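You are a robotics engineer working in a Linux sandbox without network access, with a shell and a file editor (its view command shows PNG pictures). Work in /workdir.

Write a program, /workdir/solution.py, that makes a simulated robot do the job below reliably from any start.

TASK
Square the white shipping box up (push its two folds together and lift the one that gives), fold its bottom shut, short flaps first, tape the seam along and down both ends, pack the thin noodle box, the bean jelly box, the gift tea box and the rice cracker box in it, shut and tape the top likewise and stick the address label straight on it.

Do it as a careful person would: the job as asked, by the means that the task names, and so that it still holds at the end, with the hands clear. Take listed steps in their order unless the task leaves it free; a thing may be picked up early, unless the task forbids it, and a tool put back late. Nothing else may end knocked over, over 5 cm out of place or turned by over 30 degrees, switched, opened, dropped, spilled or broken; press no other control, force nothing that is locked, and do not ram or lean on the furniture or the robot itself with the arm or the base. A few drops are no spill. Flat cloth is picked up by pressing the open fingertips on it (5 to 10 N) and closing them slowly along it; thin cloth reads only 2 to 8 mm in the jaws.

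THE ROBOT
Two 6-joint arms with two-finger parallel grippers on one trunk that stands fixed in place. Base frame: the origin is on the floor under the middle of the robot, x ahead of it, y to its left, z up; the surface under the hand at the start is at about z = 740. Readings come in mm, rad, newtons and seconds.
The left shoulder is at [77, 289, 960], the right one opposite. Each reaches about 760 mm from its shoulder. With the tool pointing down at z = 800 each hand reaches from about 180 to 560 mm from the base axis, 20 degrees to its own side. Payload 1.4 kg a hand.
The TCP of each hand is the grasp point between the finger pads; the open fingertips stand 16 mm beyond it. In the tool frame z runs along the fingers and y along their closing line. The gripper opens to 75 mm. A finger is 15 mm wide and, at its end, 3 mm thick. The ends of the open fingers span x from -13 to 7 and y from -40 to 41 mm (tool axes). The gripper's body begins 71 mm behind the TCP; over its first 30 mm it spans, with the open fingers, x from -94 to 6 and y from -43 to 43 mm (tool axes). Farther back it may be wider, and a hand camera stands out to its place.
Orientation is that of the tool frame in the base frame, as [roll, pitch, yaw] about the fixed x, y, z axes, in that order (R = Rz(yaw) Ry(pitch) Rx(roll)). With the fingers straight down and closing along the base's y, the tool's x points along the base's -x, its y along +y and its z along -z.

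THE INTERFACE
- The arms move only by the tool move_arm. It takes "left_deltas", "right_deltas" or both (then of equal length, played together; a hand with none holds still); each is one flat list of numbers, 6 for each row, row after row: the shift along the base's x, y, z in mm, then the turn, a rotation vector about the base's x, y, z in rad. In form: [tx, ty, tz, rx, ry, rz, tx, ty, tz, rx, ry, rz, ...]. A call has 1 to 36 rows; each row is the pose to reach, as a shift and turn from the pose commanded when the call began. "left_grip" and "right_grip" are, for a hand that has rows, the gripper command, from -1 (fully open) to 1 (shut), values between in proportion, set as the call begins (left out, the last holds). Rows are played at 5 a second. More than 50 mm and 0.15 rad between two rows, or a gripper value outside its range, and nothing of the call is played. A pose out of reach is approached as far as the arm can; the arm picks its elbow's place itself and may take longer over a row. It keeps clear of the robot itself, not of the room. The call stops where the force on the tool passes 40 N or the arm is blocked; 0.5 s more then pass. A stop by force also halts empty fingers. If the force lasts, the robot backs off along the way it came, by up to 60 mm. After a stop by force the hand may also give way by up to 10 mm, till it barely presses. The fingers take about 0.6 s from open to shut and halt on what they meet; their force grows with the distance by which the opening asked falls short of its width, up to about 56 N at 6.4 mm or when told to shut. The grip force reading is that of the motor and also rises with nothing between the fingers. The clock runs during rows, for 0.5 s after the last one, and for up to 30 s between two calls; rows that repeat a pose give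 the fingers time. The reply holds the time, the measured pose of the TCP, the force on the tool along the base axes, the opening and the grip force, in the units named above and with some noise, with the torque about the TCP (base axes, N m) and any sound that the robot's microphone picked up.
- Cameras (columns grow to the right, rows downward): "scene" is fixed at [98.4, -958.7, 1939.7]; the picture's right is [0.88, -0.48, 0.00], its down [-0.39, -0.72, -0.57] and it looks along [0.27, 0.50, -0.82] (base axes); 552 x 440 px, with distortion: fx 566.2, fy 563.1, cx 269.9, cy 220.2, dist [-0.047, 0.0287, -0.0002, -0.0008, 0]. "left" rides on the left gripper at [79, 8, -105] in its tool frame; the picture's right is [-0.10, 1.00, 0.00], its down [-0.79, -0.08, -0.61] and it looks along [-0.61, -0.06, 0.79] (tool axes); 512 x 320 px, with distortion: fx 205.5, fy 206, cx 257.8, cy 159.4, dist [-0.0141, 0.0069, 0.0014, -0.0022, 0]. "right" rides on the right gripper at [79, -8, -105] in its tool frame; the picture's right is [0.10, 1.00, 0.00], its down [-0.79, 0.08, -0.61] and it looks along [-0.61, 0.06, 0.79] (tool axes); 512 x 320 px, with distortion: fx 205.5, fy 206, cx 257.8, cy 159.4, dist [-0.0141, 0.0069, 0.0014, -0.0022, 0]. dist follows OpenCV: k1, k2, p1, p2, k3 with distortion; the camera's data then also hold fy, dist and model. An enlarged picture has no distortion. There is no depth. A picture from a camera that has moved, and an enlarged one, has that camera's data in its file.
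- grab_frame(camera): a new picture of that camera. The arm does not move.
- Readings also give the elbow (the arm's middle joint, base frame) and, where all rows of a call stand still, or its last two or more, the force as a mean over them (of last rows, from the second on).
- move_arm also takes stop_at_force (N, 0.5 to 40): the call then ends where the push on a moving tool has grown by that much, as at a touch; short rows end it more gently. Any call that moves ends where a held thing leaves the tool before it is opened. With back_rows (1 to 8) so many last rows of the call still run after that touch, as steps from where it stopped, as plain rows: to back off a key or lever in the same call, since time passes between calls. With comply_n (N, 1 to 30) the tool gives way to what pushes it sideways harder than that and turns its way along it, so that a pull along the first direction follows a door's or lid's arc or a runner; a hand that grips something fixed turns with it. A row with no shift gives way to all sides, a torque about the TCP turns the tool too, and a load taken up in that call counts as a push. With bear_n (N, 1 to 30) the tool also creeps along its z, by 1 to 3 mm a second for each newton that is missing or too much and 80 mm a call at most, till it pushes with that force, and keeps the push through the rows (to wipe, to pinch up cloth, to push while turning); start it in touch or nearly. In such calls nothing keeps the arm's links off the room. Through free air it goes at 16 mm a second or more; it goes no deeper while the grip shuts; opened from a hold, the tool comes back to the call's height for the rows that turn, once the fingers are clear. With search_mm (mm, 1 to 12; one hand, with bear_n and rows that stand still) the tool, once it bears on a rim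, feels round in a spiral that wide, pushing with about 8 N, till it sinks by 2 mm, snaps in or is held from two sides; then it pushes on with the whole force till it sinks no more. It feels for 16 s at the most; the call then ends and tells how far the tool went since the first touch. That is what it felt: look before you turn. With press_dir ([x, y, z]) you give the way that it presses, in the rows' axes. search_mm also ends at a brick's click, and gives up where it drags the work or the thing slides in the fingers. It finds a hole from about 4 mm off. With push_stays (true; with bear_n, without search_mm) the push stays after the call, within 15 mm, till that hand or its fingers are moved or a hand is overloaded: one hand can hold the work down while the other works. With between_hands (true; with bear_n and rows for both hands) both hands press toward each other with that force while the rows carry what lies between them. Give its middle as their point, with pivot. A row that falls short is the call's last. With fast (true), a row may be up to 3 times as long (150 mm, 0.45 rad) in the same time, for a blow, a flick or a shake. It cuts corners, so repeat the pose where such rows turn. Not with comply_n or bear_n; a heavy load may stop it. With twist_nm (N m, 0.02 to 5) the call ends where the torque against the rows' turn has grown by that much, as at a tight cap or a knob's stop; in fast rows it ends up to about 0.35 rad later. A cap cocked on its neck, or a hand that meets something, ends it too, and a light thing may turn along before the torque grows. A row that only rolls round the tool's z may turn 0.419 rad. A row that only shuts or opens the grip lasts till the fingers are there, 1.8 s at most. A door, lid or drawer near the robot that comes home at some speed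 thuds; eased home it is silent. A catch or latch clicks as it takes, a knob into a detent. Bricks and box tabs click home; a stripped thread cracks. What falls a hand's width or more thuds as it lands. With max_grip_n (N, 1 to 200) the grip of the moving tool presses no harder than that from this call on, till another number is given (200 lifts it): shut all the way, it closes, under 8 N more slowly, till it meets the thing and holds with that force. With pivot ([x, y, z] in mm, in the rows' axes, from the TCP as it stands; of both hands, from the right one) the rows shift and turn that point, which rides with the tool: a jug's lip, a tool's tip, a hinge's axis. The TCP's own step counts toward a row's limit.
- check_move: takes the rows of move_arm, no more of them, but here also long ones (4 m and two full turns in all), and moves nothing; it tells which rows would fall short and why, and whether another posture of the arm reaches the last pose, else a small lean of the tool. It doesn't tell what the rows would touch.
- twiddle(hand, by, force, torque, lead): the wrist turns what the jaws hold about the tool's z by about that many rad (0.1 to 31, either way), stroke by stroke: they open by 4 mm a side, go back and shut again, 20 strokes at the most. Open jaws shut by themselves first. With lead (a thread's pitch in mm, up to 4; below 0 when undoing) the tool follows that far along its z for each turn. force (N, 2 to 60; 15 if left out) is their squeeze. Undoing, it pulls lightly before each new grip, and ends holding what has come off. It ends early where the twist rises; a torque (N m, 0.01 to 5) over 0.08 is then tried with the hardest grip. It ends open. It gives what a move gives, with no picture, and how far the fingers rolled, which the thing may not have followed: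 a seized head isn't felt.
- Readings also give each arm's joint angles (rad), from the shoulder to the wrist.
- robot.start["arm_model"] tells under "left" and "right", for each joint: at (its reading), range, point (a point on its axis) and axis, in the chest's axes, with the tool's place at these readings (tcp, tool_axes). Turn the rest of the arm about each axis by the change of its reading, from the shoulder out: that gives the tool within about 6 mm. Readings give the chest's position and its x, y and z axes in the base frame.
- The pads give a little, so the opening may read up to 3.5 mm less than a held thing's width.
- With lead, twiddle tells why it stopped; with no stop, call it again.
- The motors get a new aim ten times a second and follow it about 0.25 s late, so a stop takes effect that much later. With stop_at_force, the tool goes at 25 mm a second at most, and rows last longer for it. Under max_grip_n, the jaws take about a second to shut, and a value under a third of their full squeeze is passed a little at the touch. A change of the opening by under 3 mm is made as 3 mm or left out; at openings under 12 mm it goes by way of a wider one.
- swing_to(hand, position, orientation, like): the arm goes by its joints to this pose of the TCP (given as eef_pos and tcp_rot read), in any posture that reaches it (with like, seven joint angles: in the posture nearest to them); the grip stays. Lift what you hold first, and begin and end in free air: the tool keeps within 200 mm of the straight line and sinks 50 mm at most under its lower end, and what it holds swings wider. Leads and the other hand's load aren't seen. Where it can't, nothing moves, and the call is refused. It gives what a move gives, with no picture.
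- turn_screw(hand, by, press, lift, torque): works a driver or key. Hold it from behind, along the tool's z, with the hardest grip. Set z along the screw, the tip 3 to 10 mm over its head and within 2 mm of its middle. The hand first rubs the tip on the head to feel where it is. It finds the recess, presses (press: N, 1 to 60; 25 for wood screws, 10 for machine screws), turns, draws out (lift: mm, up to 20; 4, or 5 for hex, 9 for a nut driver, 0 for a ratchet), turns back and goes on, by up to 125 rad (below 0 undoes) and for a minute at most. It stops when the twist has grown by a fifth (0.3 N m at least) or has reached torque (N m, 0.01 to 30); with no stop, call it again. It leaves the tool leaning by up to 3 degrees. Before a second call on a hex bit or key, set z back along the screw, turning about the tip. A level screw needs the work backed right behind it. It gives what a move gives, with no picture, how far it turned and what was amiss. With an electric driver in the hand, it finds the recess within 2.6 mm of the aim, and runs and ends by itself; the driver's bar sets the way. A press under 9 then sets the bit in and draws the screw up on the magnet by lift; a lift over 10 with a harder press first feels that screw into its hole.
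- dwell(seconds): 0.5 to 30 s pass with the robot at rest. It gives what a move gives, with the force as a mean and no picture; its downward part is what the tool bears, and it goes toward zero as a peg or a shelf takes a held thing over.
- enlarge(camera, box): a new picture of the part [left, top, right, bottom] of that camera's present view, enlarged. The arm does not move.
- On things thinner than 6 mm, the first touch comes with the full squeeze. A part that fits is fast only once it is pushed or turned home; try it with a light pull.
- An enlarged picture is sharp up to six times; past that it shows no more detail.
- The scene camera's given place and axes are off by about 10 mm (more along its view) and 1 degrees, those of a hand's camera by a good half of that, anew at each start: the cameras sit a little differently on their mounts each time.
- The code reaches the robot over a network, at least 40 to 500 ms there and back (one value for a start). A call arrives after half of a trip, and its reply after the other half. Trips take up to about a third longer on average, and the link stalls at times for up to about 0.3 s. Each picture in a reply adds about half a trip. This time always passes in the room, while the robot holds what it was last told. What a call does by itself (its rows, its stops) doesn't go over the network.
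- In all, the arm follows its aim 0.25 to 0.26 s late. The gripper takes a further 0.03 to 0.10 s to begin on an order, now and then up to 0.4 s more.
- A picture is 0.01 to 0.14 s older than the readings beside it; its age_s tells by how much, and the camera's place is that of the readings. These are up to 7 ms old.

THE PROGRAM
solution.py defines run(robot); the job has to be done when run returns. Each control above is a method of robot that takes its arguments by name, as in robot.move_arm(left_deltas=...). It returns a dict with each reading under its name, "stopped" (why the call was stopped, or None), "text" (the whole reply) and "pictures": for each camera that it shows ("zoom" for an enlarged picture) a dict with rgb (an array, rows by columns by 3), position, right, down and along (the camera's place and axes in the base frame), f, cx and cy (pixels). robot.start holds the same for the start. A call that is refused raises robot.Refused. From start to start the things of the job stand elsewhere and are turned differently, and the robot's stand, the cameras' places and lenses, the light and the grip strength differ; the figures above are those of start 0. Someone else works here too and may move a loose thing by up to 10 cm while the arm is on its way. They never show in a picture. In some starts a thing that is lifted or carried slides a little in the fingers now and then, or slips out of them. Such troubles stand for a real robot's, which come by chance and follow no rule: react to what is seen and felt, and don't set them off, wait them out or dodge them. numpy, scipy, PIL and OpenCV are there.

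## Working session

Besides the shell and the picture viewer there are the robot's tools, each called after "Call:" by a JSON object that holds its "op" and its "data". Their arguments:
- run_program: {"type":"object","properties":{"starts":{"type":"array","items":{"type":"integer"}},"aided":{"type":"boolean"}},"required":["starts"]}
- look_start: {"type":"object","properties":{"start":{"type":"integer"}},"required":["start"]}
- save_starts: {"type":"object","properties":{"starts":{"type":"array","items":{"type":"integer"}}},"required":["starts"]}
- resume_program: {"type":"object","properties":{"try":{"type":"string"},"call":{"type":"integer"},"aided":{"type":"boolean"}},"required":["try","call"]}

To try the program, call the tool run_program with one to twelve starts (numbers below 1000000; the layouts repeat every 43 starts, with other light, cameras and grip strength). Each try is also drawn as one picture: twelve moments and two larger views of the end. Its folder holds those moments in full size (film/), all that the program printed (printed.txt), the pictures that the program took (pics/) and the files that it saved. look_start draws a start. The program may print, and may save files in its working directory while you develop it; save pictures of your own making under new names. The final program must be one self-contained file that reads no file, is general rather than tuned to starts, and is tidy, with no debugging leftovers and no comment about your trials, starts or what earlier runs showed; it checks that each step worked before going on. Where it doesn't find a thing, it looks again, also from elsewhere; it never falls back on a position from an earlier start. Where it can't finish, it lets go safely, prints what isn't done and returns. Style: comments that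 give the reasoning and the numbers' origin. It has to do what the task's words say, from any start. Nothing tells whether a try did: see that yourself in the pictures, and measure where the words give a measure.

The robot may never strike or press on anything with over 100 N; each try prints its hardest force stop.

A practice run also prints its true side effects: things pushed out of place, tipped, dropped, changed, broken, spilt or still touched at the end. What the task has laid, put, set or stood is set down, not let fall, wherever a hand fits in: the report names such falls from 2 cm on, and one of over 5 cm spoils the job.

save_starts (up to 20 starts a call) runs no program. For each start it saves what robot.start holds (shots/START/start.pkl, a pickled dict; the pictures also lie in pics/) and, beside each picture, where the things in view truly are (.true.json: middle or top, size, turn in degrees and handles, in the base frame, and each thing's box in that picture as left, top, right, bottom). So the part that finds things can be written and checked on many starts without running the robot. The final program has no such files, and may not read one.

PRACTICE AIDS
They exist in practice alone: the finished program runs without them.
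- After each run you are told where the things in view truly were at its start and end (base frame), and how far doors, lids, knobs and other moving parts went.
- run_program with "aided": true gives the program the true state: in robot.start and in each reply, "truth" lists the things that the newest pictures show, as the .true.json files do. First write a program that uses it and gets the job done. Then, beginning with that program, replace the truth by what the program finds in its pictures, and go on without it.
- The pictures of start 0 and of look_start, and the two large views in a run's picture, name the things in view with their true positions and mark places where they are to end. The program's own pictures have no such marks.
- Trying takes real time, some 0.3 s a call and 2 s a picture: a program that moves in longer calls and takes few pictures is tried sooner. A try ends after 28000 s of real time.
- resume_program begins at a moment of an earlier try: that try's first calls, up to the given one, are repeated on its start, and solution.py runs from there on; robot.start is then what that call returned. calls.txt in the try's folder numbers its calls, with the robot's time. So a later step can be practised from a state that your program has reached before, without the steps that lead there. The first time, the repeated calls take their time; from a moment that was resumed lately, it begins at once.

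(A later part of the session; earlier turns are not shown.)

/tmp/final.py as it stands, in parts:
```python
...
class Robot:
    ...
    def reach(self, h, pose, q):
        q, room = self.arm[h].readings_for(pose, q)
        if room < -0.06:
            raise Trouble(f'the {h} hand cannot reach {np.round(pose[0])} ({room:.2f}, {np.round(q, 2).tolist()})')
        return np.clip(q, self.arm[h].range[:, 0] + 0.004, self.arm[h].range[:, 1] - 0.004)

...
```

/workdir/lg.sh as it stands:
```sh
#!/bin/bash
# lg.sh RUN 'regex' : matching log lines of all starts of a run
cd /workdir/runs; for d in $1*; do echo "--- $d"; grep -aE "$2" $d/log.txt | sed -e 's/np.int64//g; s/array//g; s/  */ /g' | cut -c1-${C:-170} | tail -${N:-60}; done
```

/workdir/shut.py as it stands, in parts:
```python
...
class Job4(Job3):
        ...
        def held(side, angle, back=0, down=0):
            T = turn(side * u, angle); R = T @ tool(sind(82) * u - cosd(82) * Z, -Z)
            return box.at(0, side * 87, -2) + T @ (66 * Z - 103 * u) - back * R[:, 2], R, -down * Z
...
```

Call:
{"op": "run_program", "data": {"starts": [2,5,6,8,13,15,17,19], "aided": true}}

```text
start 2: the program ran to its end; ended at 1574 s after 834 calls; force stops 0; side effects: none; picture: runs/076_start2/film.png
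truly, at the start (base frame, mm): white shipping box middle [353.0, -236.0, 742.0], turned -79.0 degrees; thin noodle box middle [529.0, 124.0, 754.0], turned 3.0 degrees; white shipping box inside top [310.0, -244.0, 828.0], turned -79.0 degrees; bean jelly box middle [408.0, 23.0, 755.0], turned -171.0 degrees; gift tea box middle [516.0, 228.0, 760.0], turned 176.0 degrees; rice cracker box middle [364.0, 233.0, 760.0], turned -177.0 degrees; address label middle [554.0, 1.0, 815.0], turned -76.0 degrees; white shipping box left wall middle [347.0, -202.0, 749.0], turned to 2.0 degrees (shut 90.0, open 0.0); white shipping box left bottom flap middle [259.0, -218.0, 749.0], turned to 0.0 degrees (shut 90.0, open 0.0); white shipping box front bottom flap middle [261.0, -253.0, 742.0], turned to 0.0 degrees (shut 90.0, open 0.0); white shipping box left top flap middle [435.0, -185.0, 749.0], turned to 0.0 degrees (shut 90.0, open 0.0); white shipping box front top flap middle [446.0, -219.0, 742.0], turned to 0.0 degrees (shut 90.0, open 0.0); white shipping box back wall middle [385.0, -403.0, 752.0], turned to 178.0 degrees (shut 90.0, open 0.0); white shipping box back bottom flap middle [293.0, -420.0, 752.0], turned to 0.0 degrees (shut 90.0, open 0.0); white shipping box back top flap middle [477.0, -386.0, 752.0], turned to 0.0 degrees (shut 90.0, open 0.0); label feeder middle [579.0, 7.0, 777.0], turned -76.0 degrees
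truly, at the end (base frame, mm): white shipping box middle [488.0, 26.0, 792.0], turned -89.0 degrees; address label middle [554.0, 1.0, 815.0], turned -76.0 degrees; blue tape gun middle [321.0, -696.0, 769.0], turned 12.0 degrees
truly, parts that move: white shipping box left wall turns from 90 (shut) to 0 (open) degrees: 2 at the start, 2 to 135 on the way, 90 at the end; white shipping box left bottom flap turns from 90 (shut) to 0 (open) degrees: 0 at the start, 0 to 102.6 on the way, 89.7 at the end; white shipping box front bottom flap turns from 90 (shut) to 0 (open) degrees: 0 at the start, 0 to 90.3 on the way, 90 at the end; white shipping box left top flap turns from 90 (shut) to 0 (open) degrees: 0 at the start, 0 to 94.5 on the way, 89.9 at the end; white shipping box front top flap turns from 90 (shut) to 0 (open) degrees: 0 at the start, -1.7 to 90.3 on the way, 90.2 at the end; white shipping box back wall turns from 90 (shut) to 0 (open) degrees: 178 at the start, 45 to 178 on the way, 90 at the end; white shipping box back bottom flap turns from 90 (shut) to 0 (open) degrees: 0 at the start, 0 to 90.3 on the way, 90 at the end; white shipping box back top flap turns from 90 (shut) to 0 (open) degrees: 0 at the start, -5.3 to 90.3 on the way, 90.2 at the end
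Trouble with taping the top: stopped in row 5 (right hand): the held thing left the tool; the commanded pose is now the measured one
Trouble with taping the top: the carton does not turn as it should
Trouble with taping the top: the carton is not to be seen
Trouble with taping the top: the carton is not to be seen

start 5: the program ran to its end; ended at 1871 s after 865 calls; force stops 0; side effects: none; picture: runs/076_start5/film.png
truly, at the start (base frame, mm): thin noodle box middle [676.0, 191.0, 754.0], turned -104.0 degrees; white shipping box inside top [387.0, -211.0, 828.0], turned -91.0 degrees; bean jelly box middle [446.0, 11.0, 755.0], turned -48.0 degrees; gift tea box middle [560.0, 198.0, 760.0], turned -123.0 degrees; rice cracker box middle [419.0, 204.0, 760.0], turned 93.0 degrees; address label middle [641.0, 10.0, 815.0], turned -116.0 degrees; white shipping box left bottom flap middle [343.0, -174.0, 749.0], turned to 0.0 degrees (shut 90.0, open 0.0); white shipping box front bottom flap middle [338.0, -209.0, 742.0], turned to 0.0 degrees (shut 90.0, open 0.0); white shipping box left wall middle [433.0, -177.0, 749.0], turned to 2.0 degrees (shut 90.0, open 0.0); white shipping box left top flap middle [523.0, -179.0, 749.0], turned to 0.0 degrees (shut 90.0, open 0.0); white shipping box back bottom flap middle [334.0, -379.0, 752.0], turned to 0.0 degrees (shut 90.0, open 0.0); white shipping box front top flap middle [526.0, -214.0, 742.0], turned to 0.0 degrees (shut 90.0, open 0.0); white shipping box back wall middle [428.0, -381.0, 752.0], turned to 178.0 degrees (shut 90.0, open 0.0); white shipping box right bottom flap middle [337.0, -414.0, 745.0], turned to -0.0 degrees (shut 90.0, open 0.0); white shipping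 box right wall middle [427.0, -417.0, 745.0], turned to 2.0 degrees (shut 90.0, open 0.0); white shipping box back top flap middle [521.0, -384.0, 752.0], turned to 0.0 degrees (shut 90.0, open 0.0)
truly, at the end (base frame, mm): white shipping box middle [354.0, -331.0, 792.0], turned -170.0 degrees; address label middle [331.0, -205.0, 845.0], turned -79.0 degrees; white shipping box front top flap middle [346.0, -289.0, 843.0], turned to 90.1 degrees (shut 90.0, open 0.0); blue tape gun middle [550.0, -681.0, 769.0], turned 4.0 degrees; white shipping box right top flap middle [260.0, -260.0, 839.0], turned to 89.9 degrees (shut 90.0, open 0.0); white shipping box left top flap middle [415.0, -231.0, 839.0], turned to 89.9 degrees (shut 90.0, open 0.0); white shipping box right wall middle [218.0, -268.0, 792.0], turned to 89.8 degrees (shut 90.0, open 0.0); white shipping box front bottom flap middle [346.0, -289.0, 742.0], turned to 90.0 degrees (shut 90.0, open 0.0); white shipping box back top flap middle [330.0, -203.0, 843.0], turned to 90.1 degrees (shut 90.0, open 0.0); white shipping box left wall middle [457.0, -223.0, 792.0], turned to 89.8 degrees (shut 90.0, open 0.0)
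truly, parts that move: white shipping box left bottom flap turns from 90 (shut) to 0 (open) degrees: 0 at the start, 0 to 105.9 on the way, 89.7 at the end; white shipping box front bottom flap turns from 90 (shut) to 0 (open) degrees: 0 at the start, -0.2 to 90.3 on the way, 90 at the end; white shipping box left wall turns from 90 (shut) to 0 (open) degrees: 2 at the start, 2 to 135 on the way, 89.8 at the end; white shipping box left top flap turns from 90 (shut) to 0 (open) degrees: 0 at the start, 0 to 103.2 on the way, 89.9 at the end; white shipping box back bottom flap turns from 90 (shut) to 0 (open) degrees: 0 at the start, 0 to 90.3 on the way, 90 at the end; white shipping box front top flap turns from 90 (shut) to 0 (open) degrees: 0 at the start, -0.3 to 90.3 on the way, 90.1 at the end; white shipping box back wall turns from 90 (shut) to 0 (open) degrees: 178 at the start, 45 to 178 on the way, 90.2 at the end; white shipping box right bottom flap turns from 90 (shut) to 0 (open) degrees: -0 at the start, -0.1 to 102.5 on the way, 89.7 at the end

start 6: the program ran to its end; ended at 2388 s after 1052 calls; force stops 0; side effects: none; picture: runs/076_start6/film.png
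truly, at the start (base frame, mm): white shipping box middle [429.0, -125.0, 742.0], turned -85.0 degrees; thin noodle box middle [547.0, 296.0, 754.0], turned -35.0 degrees; white shipping box inside top [385.0, -130.0, 828.0], turned -85.0 degrees; bean jelly box middle [497.0, 115.0, 755.0], turned -96.0 degrees; gift tea box middle [378.0, 176.0, 760.0], turned -133.0 degrees; rice cracker box middle [403.0, 304.0, 760.0], turned -33.0 degrees; address label middle [593.0, 104.0, 815.0], turned -96.0 degrees; white shipping box left bottom flap middle [337.0, -99.0, 749.0], turned to 0.0 degrees (shut 90.0, open 0.0); white shipping box front bottom flap middle [336.0, -134.0, 742.0], turned to 0.0 degrees (shut 90.0, open 0.0); white shipping box left wall middle [426.0, -90.0, 749.0], turned to 2.0 degrees (shut 90.0, open 0.0); white shipping box back bottom flap middle [352.0, -303.0, 752.0], turned to 0.0 degrees (shut 90.0, open 0.0); white shipping box left top flap middle [516.0, -82.0, 749.0], turned to 0.0 degrees (shut 90.0, open 0.0); white shipping box back wall middle [445.0, -295.0, 752.0], turned to 178.0 degrees (shut 90.0, open 0.0); white shipping box front top flap middle [523.0, -117.0, 742.0], turned to 0.0 degrees (shut 90.0, open 0.0); white shipping box right bottom flap middle [359.0, -338.0, 745.0], turned to -0.0 degrees (shut 90.0, open 0.0); white shipping box right wall middle [449.0, -330.0, 745.0], turned to 2.0 degrees (shut 90.0, open 0.0)
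truly, at the end (base frame, mm): white shipping box middle [326.0, -243.0, 792.0], turned 88.0 degrees; bean jelly box middle [387.0, -251.0, 802.0], turned 86.0 degrees; gift tea box middle [385.0, -238.0, 767.0], turned -96.0 degrees; rice cracker box middle [445.0, -249.0, 795.0], turned 88.0 degrees; address label middle [593.0, 104.0, 815.0], turned -96.0 degrees; white shipping box left top flap middle [411.0, -332.0, 862.0], turned to 57.8 degrees (shut 90.0, open 0.0); blue tape gun middle [314.0, -694.0, 769.0], turned 6.0 degrees; white shipping box left wall middle [409.0, -369.0, 792.0], turned to 90.7 degrees (shut 90.0, open 0.0); white shipping box front top flap middle [325.0, -243.0, 886.0], turned to -1.4 degrees (shut 90.0, open 0.0); white shipping box back top flap middle [500.0, -250.0, 886.0], turned to -1.0 degrees (shut 90.0, open 0.0); white shipping box left bottom flap middle [411.0, -325.0, 745.0], turned to 89.7 degrees (shut 90.0, open 0.0); white shipping box back wall middle [499.0, -250.0, 792.0], turned to 89.3 degrees (shut 90.0, open 0.0); white shipping box right top flap middle [414.0, -163.0, 859.0], turned to 62.3 degrees (shut 90.0, open 0.0)
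truly, parts that move: white shipping box left bottom flap turns from 90 (shut) to 0 (open) degrees: 0 at the start, 0 to 104.4 on the way, 89.7 at the end; white shipping box front bottom flap turns from 90 (shut) to 0 (open) degrees: 0 at the start, -0.1 to 90.3 on the way, 90.1 at the end; white shipping box left wall turns from 90 (shut) to 0 (open) degrees: 2 at the start, 2 to 135 on the way, 90.7 at the end; white shipping box back bottom flap turns from 90 (shut) to 0 (open) degrees: 0 at the start, 0 to 90.3 on the way, 90.1 at the end; white shipping box left top flap turns from 90 (shut) to 0 (open) degrees: 0 at the start, 0 to 98.6 on the way, 57.8 at the end; white shipping box back wall turns from 90 (shut) to 0 (open) degrees: 178 at the start, 45 to 178 on the way, 89.3 at the end; white shipping box front top flap turns from 90 (shut) to 0 (open) degrees: 0 at the start, -1.9 to 5.9 on the way, -1.4 at the end; white shipping box right bottom flap turns from 90 (shut) to 0 (open) degrees: -0 at the start, -0 to 102.9 on the way, 89.7 at the end
Trouble with packing: stopped in row 5 (right hand): the held thing left the tool; the commanded pose is now the measured one
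Trouble with letting go: the rice cracker box is no longer in the hand
Trouble with packing: stopped in row 5 (left hand): the held thing left the tool; the commanded pose is now the measured one
Trouble with letting go: the bean jelly box is no longer in the hand
Trouble with folding the top shut: the long flaps do not fold over the short ones
Trouble with folding the top shut: the long flaps do not fold over the short ones
Trouble with folding the top shut: the long flaps do not fold over the short ones

start 8: the program ran to its end; ended at 263 s after 147 calls; force stops 0; side effects: none; picture: runs/076_start8/film.png
truly, at the start (base frame, mm): white shipping box middle [447.0, -252.0, 742.0], turned -108.0 degrees; thin noodle box middle [452.0, 276.0, 754.0], turned 167.0 degrees; white shipping box inside top [405.0, -238.0, 828.0], turned -108.0 degrees; bean jelly box middle [426.0, -40.0, 755.0], turned -8.0 degrees; gift tea box middle [378.0, 38.0, 760.0], turned -7.0 degrees; rice cracker box middle [370.0, 136.0, 760.0], turned -20.0 degrees; address label middle [562.0, 60.0, 815.0], turned -107.0 degrees; white shipping box left bottom flap middle [372.0, -191.0, 749.0], turned to 0.0 degrees (shut 90.0, open 0.0); white shipping box front bottom flap middle [358.0, -224.0, 742.0], turned to 0.0 degrees (shut 90.0, open 0.0); white shipping box left wall middle [458.0, -218.0, 749.0], turned to 2.0 degrees (shut 90.0, open 0.0); white shipping box back bottom flap middle [307.0, -385.0, 752.0], turned to 0.0 degrees (shut 90.0, open 0.0); white shipping box left top flap middle [544.0, -246.0, 749.0], turned to 0.0 degrees (shut 90.0, open 0.0); white shipping box front top flap middle [537.0, -280.0, 742.0], turned to 0.0 degrees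 (shut 90.0, open 0.0); white shipping box back wall middle [396.0, -414.0, 752.0], turned to 178.0 degrees (shut 90.0, open 0.0); white shipping box right bottom flap middle [300.0, -420.0, 745.0], turned to -0.0 degrees (shut 90.0, open 0.0); white shipping box right wall middle [385.0, -448.0, 745.0], turned to 2.0 degrees (shut 90.0, open 0.0)
truly, at the end (base frame, mm): white shipping box middle [351.0, -212.0, 876.0], turned -126.0 degrees; thin noodle box middle [452.0, 276.0, 754.0], turned 167.0 degrees; white shipping box inside top [421.0, -263.0, 921.0], turned -126.0 degrees; bean jelly box middle [426.0, -40.0, 755.0], turned -8.0 degrees; gift tea box middle [378.0, 38.0, 760.0], turned -7.0 degrees; rice cracker box middle [370.0, 136.0, 760.0], turned -20.0 degrees; address label middle [562.0, 60.0, 815.0], turned -107.0 degrees; white shipping box right bottom flap middle [356.0, -349.0, 966.0], turned to -0.0 degrees (shut 90.0, open 0.0); white shipping box right wall middle [357.0, -350.0, 876.0], turned to 99.6 degrees (shut 90.0, open 0.0); white shipping box back bottom flap middle [506.0, -290.0, 970.0], turned to -0.0 degrees (shut 90.0, open 0.0); blue tape gun middle [283.0, -716.0, 769.0], turned 1.0 degrees; white shipping box right top flap middle [356.0, -349.0, 787.0], turned to -0.0 degrees (shut 90.0, open 0.0); white shipping box back wall middle [506.0, -290.0, 876.0], turned to 80.4 degrees (shut 90.0, open 0.0); white shipping box front bottom flap middle [351.0, -212.0, 970.0], turned to 0.0 degrees (shut 90.0, open 0.0); white shipping box back top flap middle [505.0, -289.0, 783.0], turned to 1.0 degrees (shut 90.0, open 0.0); white shipping box front top flap middle [351.0, -212.0, 783.0], turned to 0.5 degrees (shut 90.0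, open 0.0)
truly, parts that move: white shipping box left bottom flap turns from 90 (shut) to 0 (open) degrees: 0 at the start, 0 to 1.2 on the way, 1.2 at the end; white shipping box front bottom flap turns from 90 (shut) to 0 (open) degrees: 0 at the start, 0 to 0 on the way, 0 at the end; white shipping box left wall turns from 90 (shut) to 0 (open) degrees: 2 at the start, 2 to 135 on the way, 99.6 at the end; white shipping box back bottom flap turns from 90 (shut) to 0 (open) degrees: 0 at the start, 0 to 0 on the way, -0 at the end; white shipping box left top flap turns from 90 (shut) to 0 (open) degrees: 0 at the start, 0 to 3.9 on the way, 1.2 at the end; white shipping box front top flap turns from 90 (shut) to 0 (open) degrees: 0 at the start, 0 to 0.5 on the way, 0.5 at the end; white shipping box back wall turns from 90 (shut) to 0 (open) degrees: 178 at the start, 45 to 178 on the way, 80.4 at the end; white shipping box right bottom flap turns from 90 (shut) to 0 (open) degrees: -0 at the start, -0 to -0 on the way, -0 at the end
Trouble with setting it straight: the left hand cannot reach [ 272.   -7. 1058.] (-0.01, [0.65, 0.36, 1.21, 1.55, 0.63, -1.52])
Trouble with setting it straight: the left hand cannot reach [ 273.   -8. 1058.] (-0.02, [0.65, 0.36, 1.2, 1.56, 0.63, -1.53])
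Trouble with setting it straight: the left hand cannot reach [ 272.   -6. 1058.] (-0.01, [0.65, 0.35, 1.21, 1.55, 0.63, -1.52])
Trouble with setting it straight: the left hand cannot reach [ 272.   -7. 1058.] (-0.01, [0.65, 0.36, 1.21, 1.55, 0.63, -1.52])

start 13: the program ran to its end; ended at 1551 s after 785 calls; force stops 0; side effects: none; picture: runs/076_start13/film.png
truly, at the start (base frame, mm): white shipping box middle [394.0, -205.0, 742.0], turned -109.0 degrees; thin noodle box middle [533.0, 170.0, 754.0], turned -4.0 degrees; white shipping box inside top [352.0, -191.0, 828.0], turned -109.0 degrees; bean jelly box middle [396.0, 6.0, 755.0], turned -1.0 degrees; gift tea box middle [306.0, 94.0, 760.0], turned -30.0 degrees; rice cracker box middle [291.0, 202.0, 760.0], turned -14.0 degrees; address label middle [527.0, 42.0, 815.0], turned -77.0 degrees; white shipping box left bottom flap middle [320.0, -143.0, 749.0], turned to 0.0 degrees (shut 90.0, open 0.0); white shipping box front bottom flap middle [305.0, -175.0, 742.0], turned to 0.0 degrees (shut 90.0, open 0.0); white shipping box left wall middle [405.0, -172.0, 749.0], turned to 2.0 degrees (shut 90.0, open 0.0); label feeder middle [553.0, 48.0, 777.0], turned -77.0 degrees; white shipping box back bottom flap middle [250.0, -335.0, 752.0], turned to 0.0 degrees (shut 90.0, open 0.0); white shipping box left top flap middle [490.0, -201.0, 749.0], turned to 0.0 degrees (shut 90.0, open 0.0); white shipping box front top flap middle [482.0, -236.0, 742.0], turned to 0.0 degrees (shut 90.0, open 0.0); white shipping box back wall middle [339.0, -366.0, 752.0], turned to 178.0 degrees (shut 90.0, open 0.0); white shipping box right bottom flap middle [242.0, -370.0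, 745.0], turned to -0.0 degrees (shut 90.0, open 0.0)
truly, at the end (base frame, mm): white shipping box middle [329.0, -357.0, 792.0], turned 180.0 degrees; address label middle [335.0, -232.0, 846.0], turned -91.0 degrees; blue tape gun middle [430.0, -606.0, 769.0], turned -2.0 degrees; white shipping box front top flap middle [330.0, -313.0, 843.0], turned to 90.1 degrees (shut 90.0, open 0.0); white shipping box left top flap middle [408.0, -270.0, 839.0], turned to 89.9 degrees (shut 90.0, open 0.0); white shipping box right top flap middle [251.0, -269.0, 839.0], turned to 89.9 degrees (shut 90.0, open 0.0); white shipping box back top flap middle [330.0, -226.0, 843.0], turned to 90.2 degrees (shut 90.0, open 0.0); white shipping box front bottom flap middle [330.0, -313.0, 742.0], turned to 90.0 degrees (shut 90.0, open 0.0); white shipping box left wall middle [452.0, -270.0, 792.0], turned to 89.9 degrees (shut 90.0, open 0.0); white shipping box right wall middle [208.0, -269.0, 792.0], turned to 89.9 degrees (shut 90.0, open 0.0); white shipping box back wall middle [330.0, -183.0, 792.0], turned to 90.1 degrees (shut 90.0, open 0.0)
truly, parts that move: white shipping box left bottom flap turns from 90 (shut) to 0 (open) degrees: 0 at the start, 0 to 103.8 on the way, 89.7 at the end; white shipping box front bottom flap turns from 90 (shut) to 0 (open) degrees: 0 at the start, -0.8 to 90.3 on the way, 90 at the end; white shipping box left wall turns from 90 (shut) to 0 (open) degrees: 2 at the start, 2 to 135 on the way, 89.9 at the end; white shipping box back bottom flap turns from 90 (shut) to 0 (open) degrees: 0 at the start, 0 to 90.3 on the way, 90 at the end; white shipping box left top flap turns from 90 (shut) to 0 (open) degrees: 0 at the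 start, 0 to 103.7 on the way, 89.9 at the end; white shipping box front top flap turns from 90 (shut) to 0 (open) degrees: 0 at the start, -0.5 to 90.3 on the way, 90.1 at the end; white shipping box back wall turns from 90 (shut) to 0 (open) degrees: 178 at the start, 45 to 178 on the way, 90.1 at the end; white shipping box right bottom flap turns from 90 (shut) to 0 (open) degrees: -0 at the start, -0 to 103.2 on the way, 89.7 at the end
Trouble with packing: stopped in row 4 (right hand): the held thing left the tool; the commanded pose is now the measured one
Trouble with letting go: the thin noodle box is no longer in the hand

start 15: the program ran to its end; ended at 2084 s after 1070 calls; force stops 0; side effects: none; picture: runs/076_start15/film.png
truly, at the start (base frame, mm): white shipping box middle [366.0, -122.0, 742.0], turned -72.0 degrees; thin noodle box middle [613.0, 292.0, 754.0], turned -110.0 degrees; white shipping box inside top [323.0, -135.0, 828.0], turned -72.0 degrees; bean jelly box middle [473.0, 97.0, 755.0], turned 0.0 degrees; gift tea box middle [441.0, 201.0, 760.0], turned -29.0 degrees; rice cracker box middle [332.0, 335.0, 760.0], turned -109.0 degrees; address label middle [632.0, 54.0, 815.0], turned -66.0 degrees; white shipping box left bottom flap middle [270.0, -116.0, 749.0], turned to 0.0 degrees (shut 90.0, open 0.0); white shipping box left wall middle [355.0, -88.0, 749.0], turned to 2.0 degrees (shut 90.0, open 0.0); white shipping box front bottom flap middle [277.0, -150.0, 742.0], turned to 0.0 degrees (shut 90.0, open 0.0); white shipping box left top flap middle [441.0, -61.0, 749.0], turned to 0.0 degrees (shut 90.0, open 0.0); white shipping box front top flap middle [455.0, -93.0, 742.0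], turned to 0.0 degrees (shut 90.0, open 0.0); white shipping box back bottom flap middle [328.0, -312.0, 752.0], turned to 0.0 degrees (shut 90.0, open 0.0); label feeder middle [655.0, 65.0, 777.0], turned -66.0 degrees; white shipping box back wall middle [417.0, -284.0, 752.0], turned to 178.0 degrees (shut 90.0, open 0.0); white shipping box right bottom flap middle [342.0, -344.0, 745.0], turned to -0.0 degrees (shut 90.0, open 0.0)
truly, at the end (base frame, mm): white shipping box middle [322.0, -244.0, 792.0], turned 88.0 degrees; gift tea box middle [445.0, -252.0, 795.0], turned 87.0 degrees; rice cracker box middle [376.0, -248.0, 797.0], turned -92.0 degrees; address label middle [632.0, 54.0, 815.0], turned -66.0 degrees; white shipping box left top flap middle [406.0, -334.0, 862.0], turned to 57.5 degrees (shut 90.0, open 0.0); white shipping box left wall middle [404.0, -371.0, 792.0], turned to 90.8 degrees (shut 90.0, open 0.0); white shipping box front top flap middle [321.0, -244.0, 886.0], turned to -1.5 degrees (shut 90.0, open 0.0); white shipping box back top flap middle [497.0, -254.0, 886.0], turned to -1.2 degrees (shut 90.0, open 0.0); white shipping box left bottom flap middle [407.0, -328.0, 745.0], turned to 89.7 degrees (shut 90.0, open 0.0); white shipping box back wall middle [496.0, -254.0, 792.0], turned to 89.2 degrees (shut 90.0, open 0.0)
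truly, parts that move: white shipping box left bottom flap turns from 90 (shut) to 0 (open) degrees: 0 at the start, 0 to 103.7 on the way, 89.7 at the end; white shipping box left wall turns from 90 (shut) to 0 (open) degrees: 2 at the start, 2 to 135 on the way, 90.8 at the end; white shipping box front bottom flap turns from 90 (shut) to 0 (open) degrees: 0 at the start, -0.2 to 90.3 on the way, 90 at the end; white shipping box left top flap turns from 90 (shut) to 0 (open) degrees: 0 at the start, 0 to 97.2 on the way, 57.5 at the end; white shipping box front top flap turns from 90 (shut) to 0 (open) degrees: 0 at the start, -2 to 6 on the way, -1.5 at the end; white shipping box back bottom flap turns from 90 (shut) to 0 (open) degrees: 0 at the start, 0 to 90.3 on the way, 90 at the end; white shipping box back wall turns from 90 (shut) to 0 (open) degrees: 178 at the start, 45 to 178 on the way, 89.2 at the end; white shipping box right bottom flap turns from 90 (shut) to 0 (open) degrees: -0 at the start, -0 to 102.7 on the way, 89.7 at the end
Trouble with folding the top shut: the long flaps do not fold over the short ones
Trouble with folding the top shut: the long flaps do not fold over the short ones
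Trouble with folding the top shut: the long flaps do not fold over the short ones
Trouble with folding the top shut: the long flaps do not fold over the short ones

start 17: the program ran to its end; ended at 2542 s after 1217 calls; force stops 0; side effects: none; picture: runs/076_start17/film.png
truly, at the start (base frame, mm): white shipping box middle [440.0, -165.0, 742.0], turned -90.0 degrees; thin noodle box middle [478.0, 221.0, 754.0], turned 88.0 degrees; white shipping box inside top [395.0, -165.0, 828.0], turned -90.0 degrees; bean jelly box middle [385.0, 20.0, 755.0], turned 2.0 degrees; gift tea box middle [370.0, 98.0, 760.0], turned -2.0 degrees; rice cracker box middle [363.0, 246.0, 760.0], turned -54.0 degrees; address label middle [575.0, 50.0, 815.0], turned -90.0 degrees; white shipping box front bottom flap middle [346.0, -165.0, 742.0], turned to 0.0 degrees (shut 90.0, open 0.0); white shipping box left bottom flap middle [350.0, -130.0, 749.0], turned to 0.0 degrees (shut 90.0, open 0.0); white shipping box left wall middle [440.0, -130.0, 749.0], turned to 2.0 degrees (shut 90.0, open 0.0); white shipping box back bottom flap middle [346.0, -335.0, 752.0], turned to 0.0 degrees (shut 90.0, open 0.0); white shipping box back wall middle [440.0, -335.0, 752.0], turned to 178.0 degrees (shut 90.0, open 0.0); white shipping box right bottom flap middle [350.0, -370.0, 745.0], turned to -0.0 degrees (shut 90.0, open 0.0); white shipping box left top flap middle [530.0, -130.0, 749.0], turned to 0.0 degrees (shut 90.0, open 0.0); white shipping box front top flap middle [534.0, -165.0, 742.0], turned to 0.0 degrees (shut 90.0, open 0.0); white shipping box right wall middle [440.0, -370.0, 745.0], turned to 2.0 degrees (shut 90.0, open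 0.0)
truly, at the end (base frame, mm): white shipping box middle [325.0, -317.0, 792.0], turned -178.0 degrees; address label middle [321.0, -187.0, 845.0], turned -87.0 degrees; blue tape gun middle [473.0, -598.0, 769.0], turned 10.0 degrees; white shipping box front top flap middle [323.0, -274.0, 843.0], turned to 90.1 degrees (shut 90.0, open 0.0); white shipping box left top flap middle [400.0, -227.0, 839.0], turned to 89.9 degrees (shut 90.0, open 0.0); white shipping box right top flap middle [243.0, -234.0, 839.0], turned to 89.9 degrees (shut 90.0, open 0.0); white shipping box front bottom flap middle [323.0, -274.0, 742.0], turned to 90.0 degrees (shut 90.0, open 0.0); white shipping box back top flap middle [320.0, -187.0, 843.0], turned to 90.2 degrees (shut 90.0, open 0.0); white shipping box left wall middle [443.0, -226.0, 792.0], turned to 89.9 degrees (shut 90.0, open 0.0); white shipping box right wall middle [200.0, -235.0, 792.0], turned to 89.9 degrees (shut 90.0, open 0.0)
truly, parts that move: white shipping box front bottom flap turns from 90 (shut) to 0 (open) degrees: 0 at the start, 0 to 90.3 on the way, 90 at the end; white shipping box left bottom flap turns from 90 (shut) to 0 (open) degrees: 0 at the start, 0 to 104.6 on the way, 89.7 at the end; white shipping box left wall turns from 90 (shut) to 0 (open) degrees: 2 at the start, 2 to 135 on the way, 89.9 at the end; white shipping box back bottom flap turns from 90 (shut) to 0 (open) degrees: 0 at the start, 0 to 90.3 on the way, 90 at the end; white shipping box back wall turns from 90 (shut) to 0 (open) degrees: 178 at the start, 45 to 178 on the way, 90.1 at the end; white shipping box right bottom flap turns from 90 (shut) to 0 (open) degrees: -0 at the start, -0.4 to 103.3 on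 the way, 89.7 at the end; white shipping box left top flap turns from 90 (shut) to 0 (open) degrees: 0 at the start, 0 to 99.7 on the way, 89.9 at the end; white shipping box front top flap turns from 90 (shut) to 0 (open) degrees: 0 at the start, -2.1 to 90.3 on the way, 90.1 at the end
Trouble with folding the top shut: the long flaps do not fold over the short ones
Trouble with folding the top shut: the long flaps do not fold over the short ones
Trouble with folding the top shut: the long flaps do not fold over the short ones

start 19: the program ran to its end; ended at 1453 s after 782 calls; force stops 0; side effects: none; picture: runs/076_start19/film.png
truly, at the start (base frame, mm): white shipping box middle [493.0, -170.0, 742.0], turned -84.0 degrees; thin noodle box middle [644.0, 245.0, 754.0], turned 74.0 degrees; white shipping box inside top [449.0, -174.0, 828.0], turned -84.0 degrees; bean jelly box middle [520.0, 67.0, 755.0], turned 77.0 degrees; gift tea box middle [355.0, 114.0, 760.0], turned 8.0 degrees; rice cracker box middle [431.0, 331.0, 760.0], turned 100.0 degrees; address label middle [607.0, 39.0, 815.0], turned -87.0 degrees; white shipping box left bottom flap middle [400.0, -144.0, 749.0], turned to 0.0 degrees (shut 90.0, open 0.0); white shipping box front bottom flap middle [400.0, -179.0, 742.0], turned to 0.0 degrees (shut 90.0, open 0.0); white shipping box left wall middle [490.0, -135.0, 749.0], turned to 2.0 degrees (shut 90.0, open 0.0); white shipping box back bottom flap middle [416.0, -348.0, 752.0], turned to 0.0 degrees (shut 90.0, open 0.0); white shipping box left top flap middle [579.0, -126.0, 749.0], turned to 0.0 degrees (shut 90.0, open 0.0); white shipping box front top flap middle [586.0, -161.0,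 742.0], turned to 0.0 degrees (shut 90.0, open 0.0); white shipping box right bottom flap middle [424.0, -383.0, 745.0], turned to -0.0 degrees (shut 90.0, open 0.0); white shipping box back wall middle [510.0, -339.0, 752.0], turned to 178.0 degrees (shut 90.0, open 0.0); white shipping box right wall middle [513.0, -374.0, 745.0], turned to 2.0 degrees (shut 90.0, open 0.0)
truly, at the end (base frame, mm): white shipping box middle [329.0, -318.0, 792.0], turned -177.0 degrees; address label middle [326.0, -190.0, 846.0], turned -87.0 degrees; blue tape gun middle [484.0, -639.0, 769.0], turned 28.0 degrees; white shipping box front top flap middle [327.0, -275.0, 843.0], turned to 90.1 degrees (shut 90.0, open 0.0); white shipping box right top flap middle [245.0, -235.0, 839.0], turned to 89.9 degrees (shut 90.0, open 0.0); white shipping box front bottom flap middle [327.0, -275.0, 742.0], turned to 90.0 degrees (shut 90.0, open 0.0); white shipping box back top flap middle [322.0, -188.0, 843.0], turned to 90.2 degrees (shut 90.0, open 0.0); white shipping box left wall middle [446.0, -225.0, 792.0], turned to 89.8 degrees (shut 90.0, open 0.0); white shipping box right wall middle [202.0, -238.0, 792.0], turned to 89.8 degrees (shut 90.0, open 0.0)
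truly, parts that move: white shipping box left bottom flap turns from 90 (shut) to 0 (open) degrees: 0 at the start, 0 to 104.5 on the way, 89.7 at the end; white shipping box front bottom flap turns from 90 (shut) to 0 (open) degrees: 0 at the start, -0.6 to 90.3 on the way, 90 at the end; white shipping box left wall turns from 90 (shut) to 0 (open) degrees: 2 at the start, 2 to 135 on the way, 89.8 at the end; white shipping box back bottom flap turns from 90 (shut) to 0 (open) degrees: 0 at the start, 0 to 90.3 on the way, 90 at the end; white shipping box left top flap turns from 90 (shut) to 0 (open) degrees: 0 at the start, 0 to 95 on the way, 89.9 at the end; white shipping box front top flap turns from 90 (shut) to 0 (open) degrees: 0 at the start, -0.1 to 90.3 on the way, 90.1 at the end; white shipping box right bottom flap turns from 90 (shut) to 0 (open) degrees: -0 at the start, -0 to 103.1 on the way, 89.7 at the end; white shipping box back wall turns from 90 (shut) to 0 (open) degrees: 178 at the start, 45 to 178 on the way, 90.2 at the end
```

```bash
cd /workdir
for s in 2 5 6 8 13 15 17 19; do echo "--- $s: $(grep -a 'checkpoint s[0-9]' runs/076_start$s/log.txt | awk '{printf "%s:%s/%d ",$3,$5,$7}')"; done; C=130 N=40 ./lg.sh 076_start19 'find the carton|^==|hanging|band' | sed -n '/== 11/,$p'
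```

```text
--- 2: s0:53/86 s1:71/135 s2:109/215 s3:129/239 s4:142/257 s5:171/313 s6:284/560 s7:321/614 s8:537/900 s9:540/900 s10:615/1038 
--- 5: s0:53/102 s1:71/158 s2:106/237 s3:124/265 s4:137/287 s5:166/352 s6:280/641 s7:315/709 s8:559/1133 s9:562/1133 s10:591/1199 s11:785/1701 s12:833/1816 s13:846/1842 s14:865/1870 
--- 6: s0:53/116 s1:72/179 s2:111/283 s3:130/315 s4:133/315 s5:162/392 s6:271/684 s7:305/762 s8:658/1435 s9:661/1435 
--- 8: s0:53/85 s1:72/136 s2:103/203 s3:123/228 
--- 13: s0:53/96 s1:72/153 s2:102/226 s3:121/275 s4:124/275 s5:153/340 s6:260/596 s7:295/651 s8:547/1040 s9:550/1040 s10:579/1103 s11:698/1384 s12:753/1498 s13:766/1522 s14:785/1550 
--- 15: s0:53/94 s1:71/148 s2:108/236 s3:128/269 s4:131/269 s5:160/332 s6:272/586 s7:309/641 s8:538/975 s9:541/975 
--- 17: s0:53/96 s1:70/149 s2:100/219 s3:118/245 s4:131/265 s5:160/327 s6:269/585 s7:305/651 s8:491/938 s9:494/938 s10:1036/2123 s11:1148/2394 s12:1188/2493 s13:1201/2518 s14:1217/2542 
--- 19: s0:56/111 s1:74/144 s2:118/245 s3:138/271 s4:141/271 s5:170/332 s6:277/578 s7:314/631 s8:553/979 s9:556/979 s10:585/1038 s11:705/1308 s12:751/1407 s13:764/1430 s14:782/1452 
== 11 taping the top
[588 1039s] find the carton (([ 401.3, -236.9, -89.9, 0. ]), 134, 256, 42)
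[633 1144s] find the carton (([ 401. , -236.5, -89.8, 0. ]), 173, 256, 77)
[639 1144s] find the carton (([ 401. , -236.5, 90.1, 0. ]), 172, 256, 76)
[645 1165s] find the carton (([ 403.8, -240.4, 50.3, 0. ]), 153, 256, 69)
[652 1185s] find the carton (([ 397. , -238.3, -30.9, 0. ]), 139, 215, 70)
[659 1204s] find the carton (([ 407.5, -232.2, -95.7, 0. ]), 174, 256, 76)
[696 1291s] find the carton (([ 407.1, -231.1, -95.5, 0. ]), 163, 256, 68)
[702 1308s] find the carton (([ 402.5, -232. , -92.6, 0. ]), 167, 256, 71)
== 12 laying the label on
[708 1308s] find the carton (([ 402.5, -232.2, 87.4, 0. ]), 166, 256, 72)
[714 1329s] find the carton (([ 404.2, -239.2, 49.3, 0. ]), 151, 256, 62)
[720 1347s] find the carton (([ 402.7, -235.4, -3.7, 0. ]), 169, 256, 84)
[737 1375s] hanging [ 458.7 -191.4 -3.5 0. 1.2 0. -4.7] 39 39 0.17 5.57 -25 42.0
[742 1379s] hanging [ 458.8 -196.2 -3.6 0. 4.6 -0.2 -4.3] 44 44 0.06 0.73 -25.17 36.69
== 13 smoothing it down
[754 1408s] find the carton (([ 402. , -234.5, -3.8, 0. ]), 167, 256, 81)
[756 1408s] band [ 409.6 -195.4 -4.4] [ 402. -234.5 -3.8] 39.51
== 14 putting the tape gun back
```

```bash
cd /workdir && for s in 6 15 17 19; do echo "--- $s"; sed -n '/== 9/,/== 11/p' runs/076_start$s/log.txt | grep -a 'bridge\|long flap\|bent\|find the carton' | sed 's/array//g; s/  */ /g' | cut -c1-110 | head -13; done
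```

```text
--- 6
[661 1435s] find the carton (([ 401.9, -241.1, -90.5, 0. ]), 177, 292, 70)
[670 1459s] bridge 4.5 [-16.7 10.4 -21.8]
[674 1466s] long flap -1 2.7 [0.1 2.4 0.7]
[675 1469s] bent [ 0.4 0.8 20.8]
[684 1485s] find the carton (([ 407.6, -244.6, -90.9, 0. ]), 82, 152, 33)
[693 1512s] bridge 4.5 [-16.7 11.1 -21.4]
[697 1519s] long flap -1 2.7 [-0.5 2.6 -0.9]
[698 1522s] bent [ 1.6 0.5 20.5]
[707 1538s] find the carton (([ 412.4, -248.3, -91.3, 0. ]), 82, 152, 32)
[713 1561s] find the carton (([ 406.2, -239. , -90.1, 0. ]), 84, 152, 34)
[722 1588s] bridge 4.5 [-17.5 9.7 -21.4]
[726 1595s] long flap -1 2.7 [-0.5 2.7 -0.2]
[727 1598s] bent [-0.7 -0.1 18. ]
--- 15
[541 976s] find the carton (([ 399.6, -229. , -90.9, 0. ]), 167, 292, 55)
[550 995s] bridge 4.5 [-15.7 9.8 -20.3]
[554 1000s] long flap -1 2.6 [-1.8 0.4 2.5]
[555 1003s] bent [ 0.6 -0.9 24. ]
[564 1017s] find the carton (([ 404.2, -232.9, -91.5, 0. ]), 83, 152, 34)
[573 1040s] bridge 4.5 [-17.2 11.4 -20.5]
[577 1045s] long flap -1 2.6 [-0.8 1.8 2.6]
[578 1048s] bent [ 1.1 0.4 23.2]
[587 1062s] find the carton (([ 408.8, -237. , -91.9, 0. ]), 81, 152, 32)
[596 1084s] bridge 4.5 [-16.1 10.6 -20.3]
[600 1090s] long flap -1 2.6 [-0.1 1.3 2.8]
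[601 1092s] bent [ 0. -0.4 23.5]
[610 1107s] find the carton (([ 414.3, -241.5, -92.6, 0. ]), 83, 152, 33)
--- 17
[494 938s] find the carton (([ 402.8, -235.5, -91.4, 0. ]), 169, 292, 60)
[503 958s] bridge 4.5 [-17.5 9.9 -21.9]
[507 964s] long flap -1 2.6 [-0.4 -0.1 1.9]
[508 966s] bent [ 1.8 -1.4 29.2]
[517 980s] find the carton (([ 407.5, -237.8, -91.9, 0. ]), 87, 152, 34)
[526 1003s] bridge 4.5 [-18.2 8.8 -22.1]
[530 1009s] long flap -1 2.6 [0.3 1. 2.6]
[531 1012s] bent [ 1.4 -1.9 23.8]
[540 1026s] find the carton (([ 413.1, -241.8, -92.2, 0. ]), 86, 152, 33)
[546 1046s] find the carton (([ 407.9, -237.9, -90.9, 0. ]), 87, 152, 36)
[555 1066s] bridge 4.5 [-18.7 9.4 -21.2]
[559 1072s] long flap -1 2.6 [0.8 0.8 1.9]
[560 1074s] bent [ 1.7 -1.2 21.4]
--- 19
[556 980s] find the carton (([ 399.9, -235.2, -89.6, 0. ]), 143, 292, 42)
[565 998s] bridge 4.5 [-16.8 7.9 -20.7]
[569 1004s] long flap -1 2.7 [-1.2 0.6 1.3]
[570 1006s] bent [-0.8 2.1 0.8]
[579 1025s] long flap 1 2.7 [-0.1 1.1 2.3]
[580 1027s] bent [0. 0.4 2.3]
```

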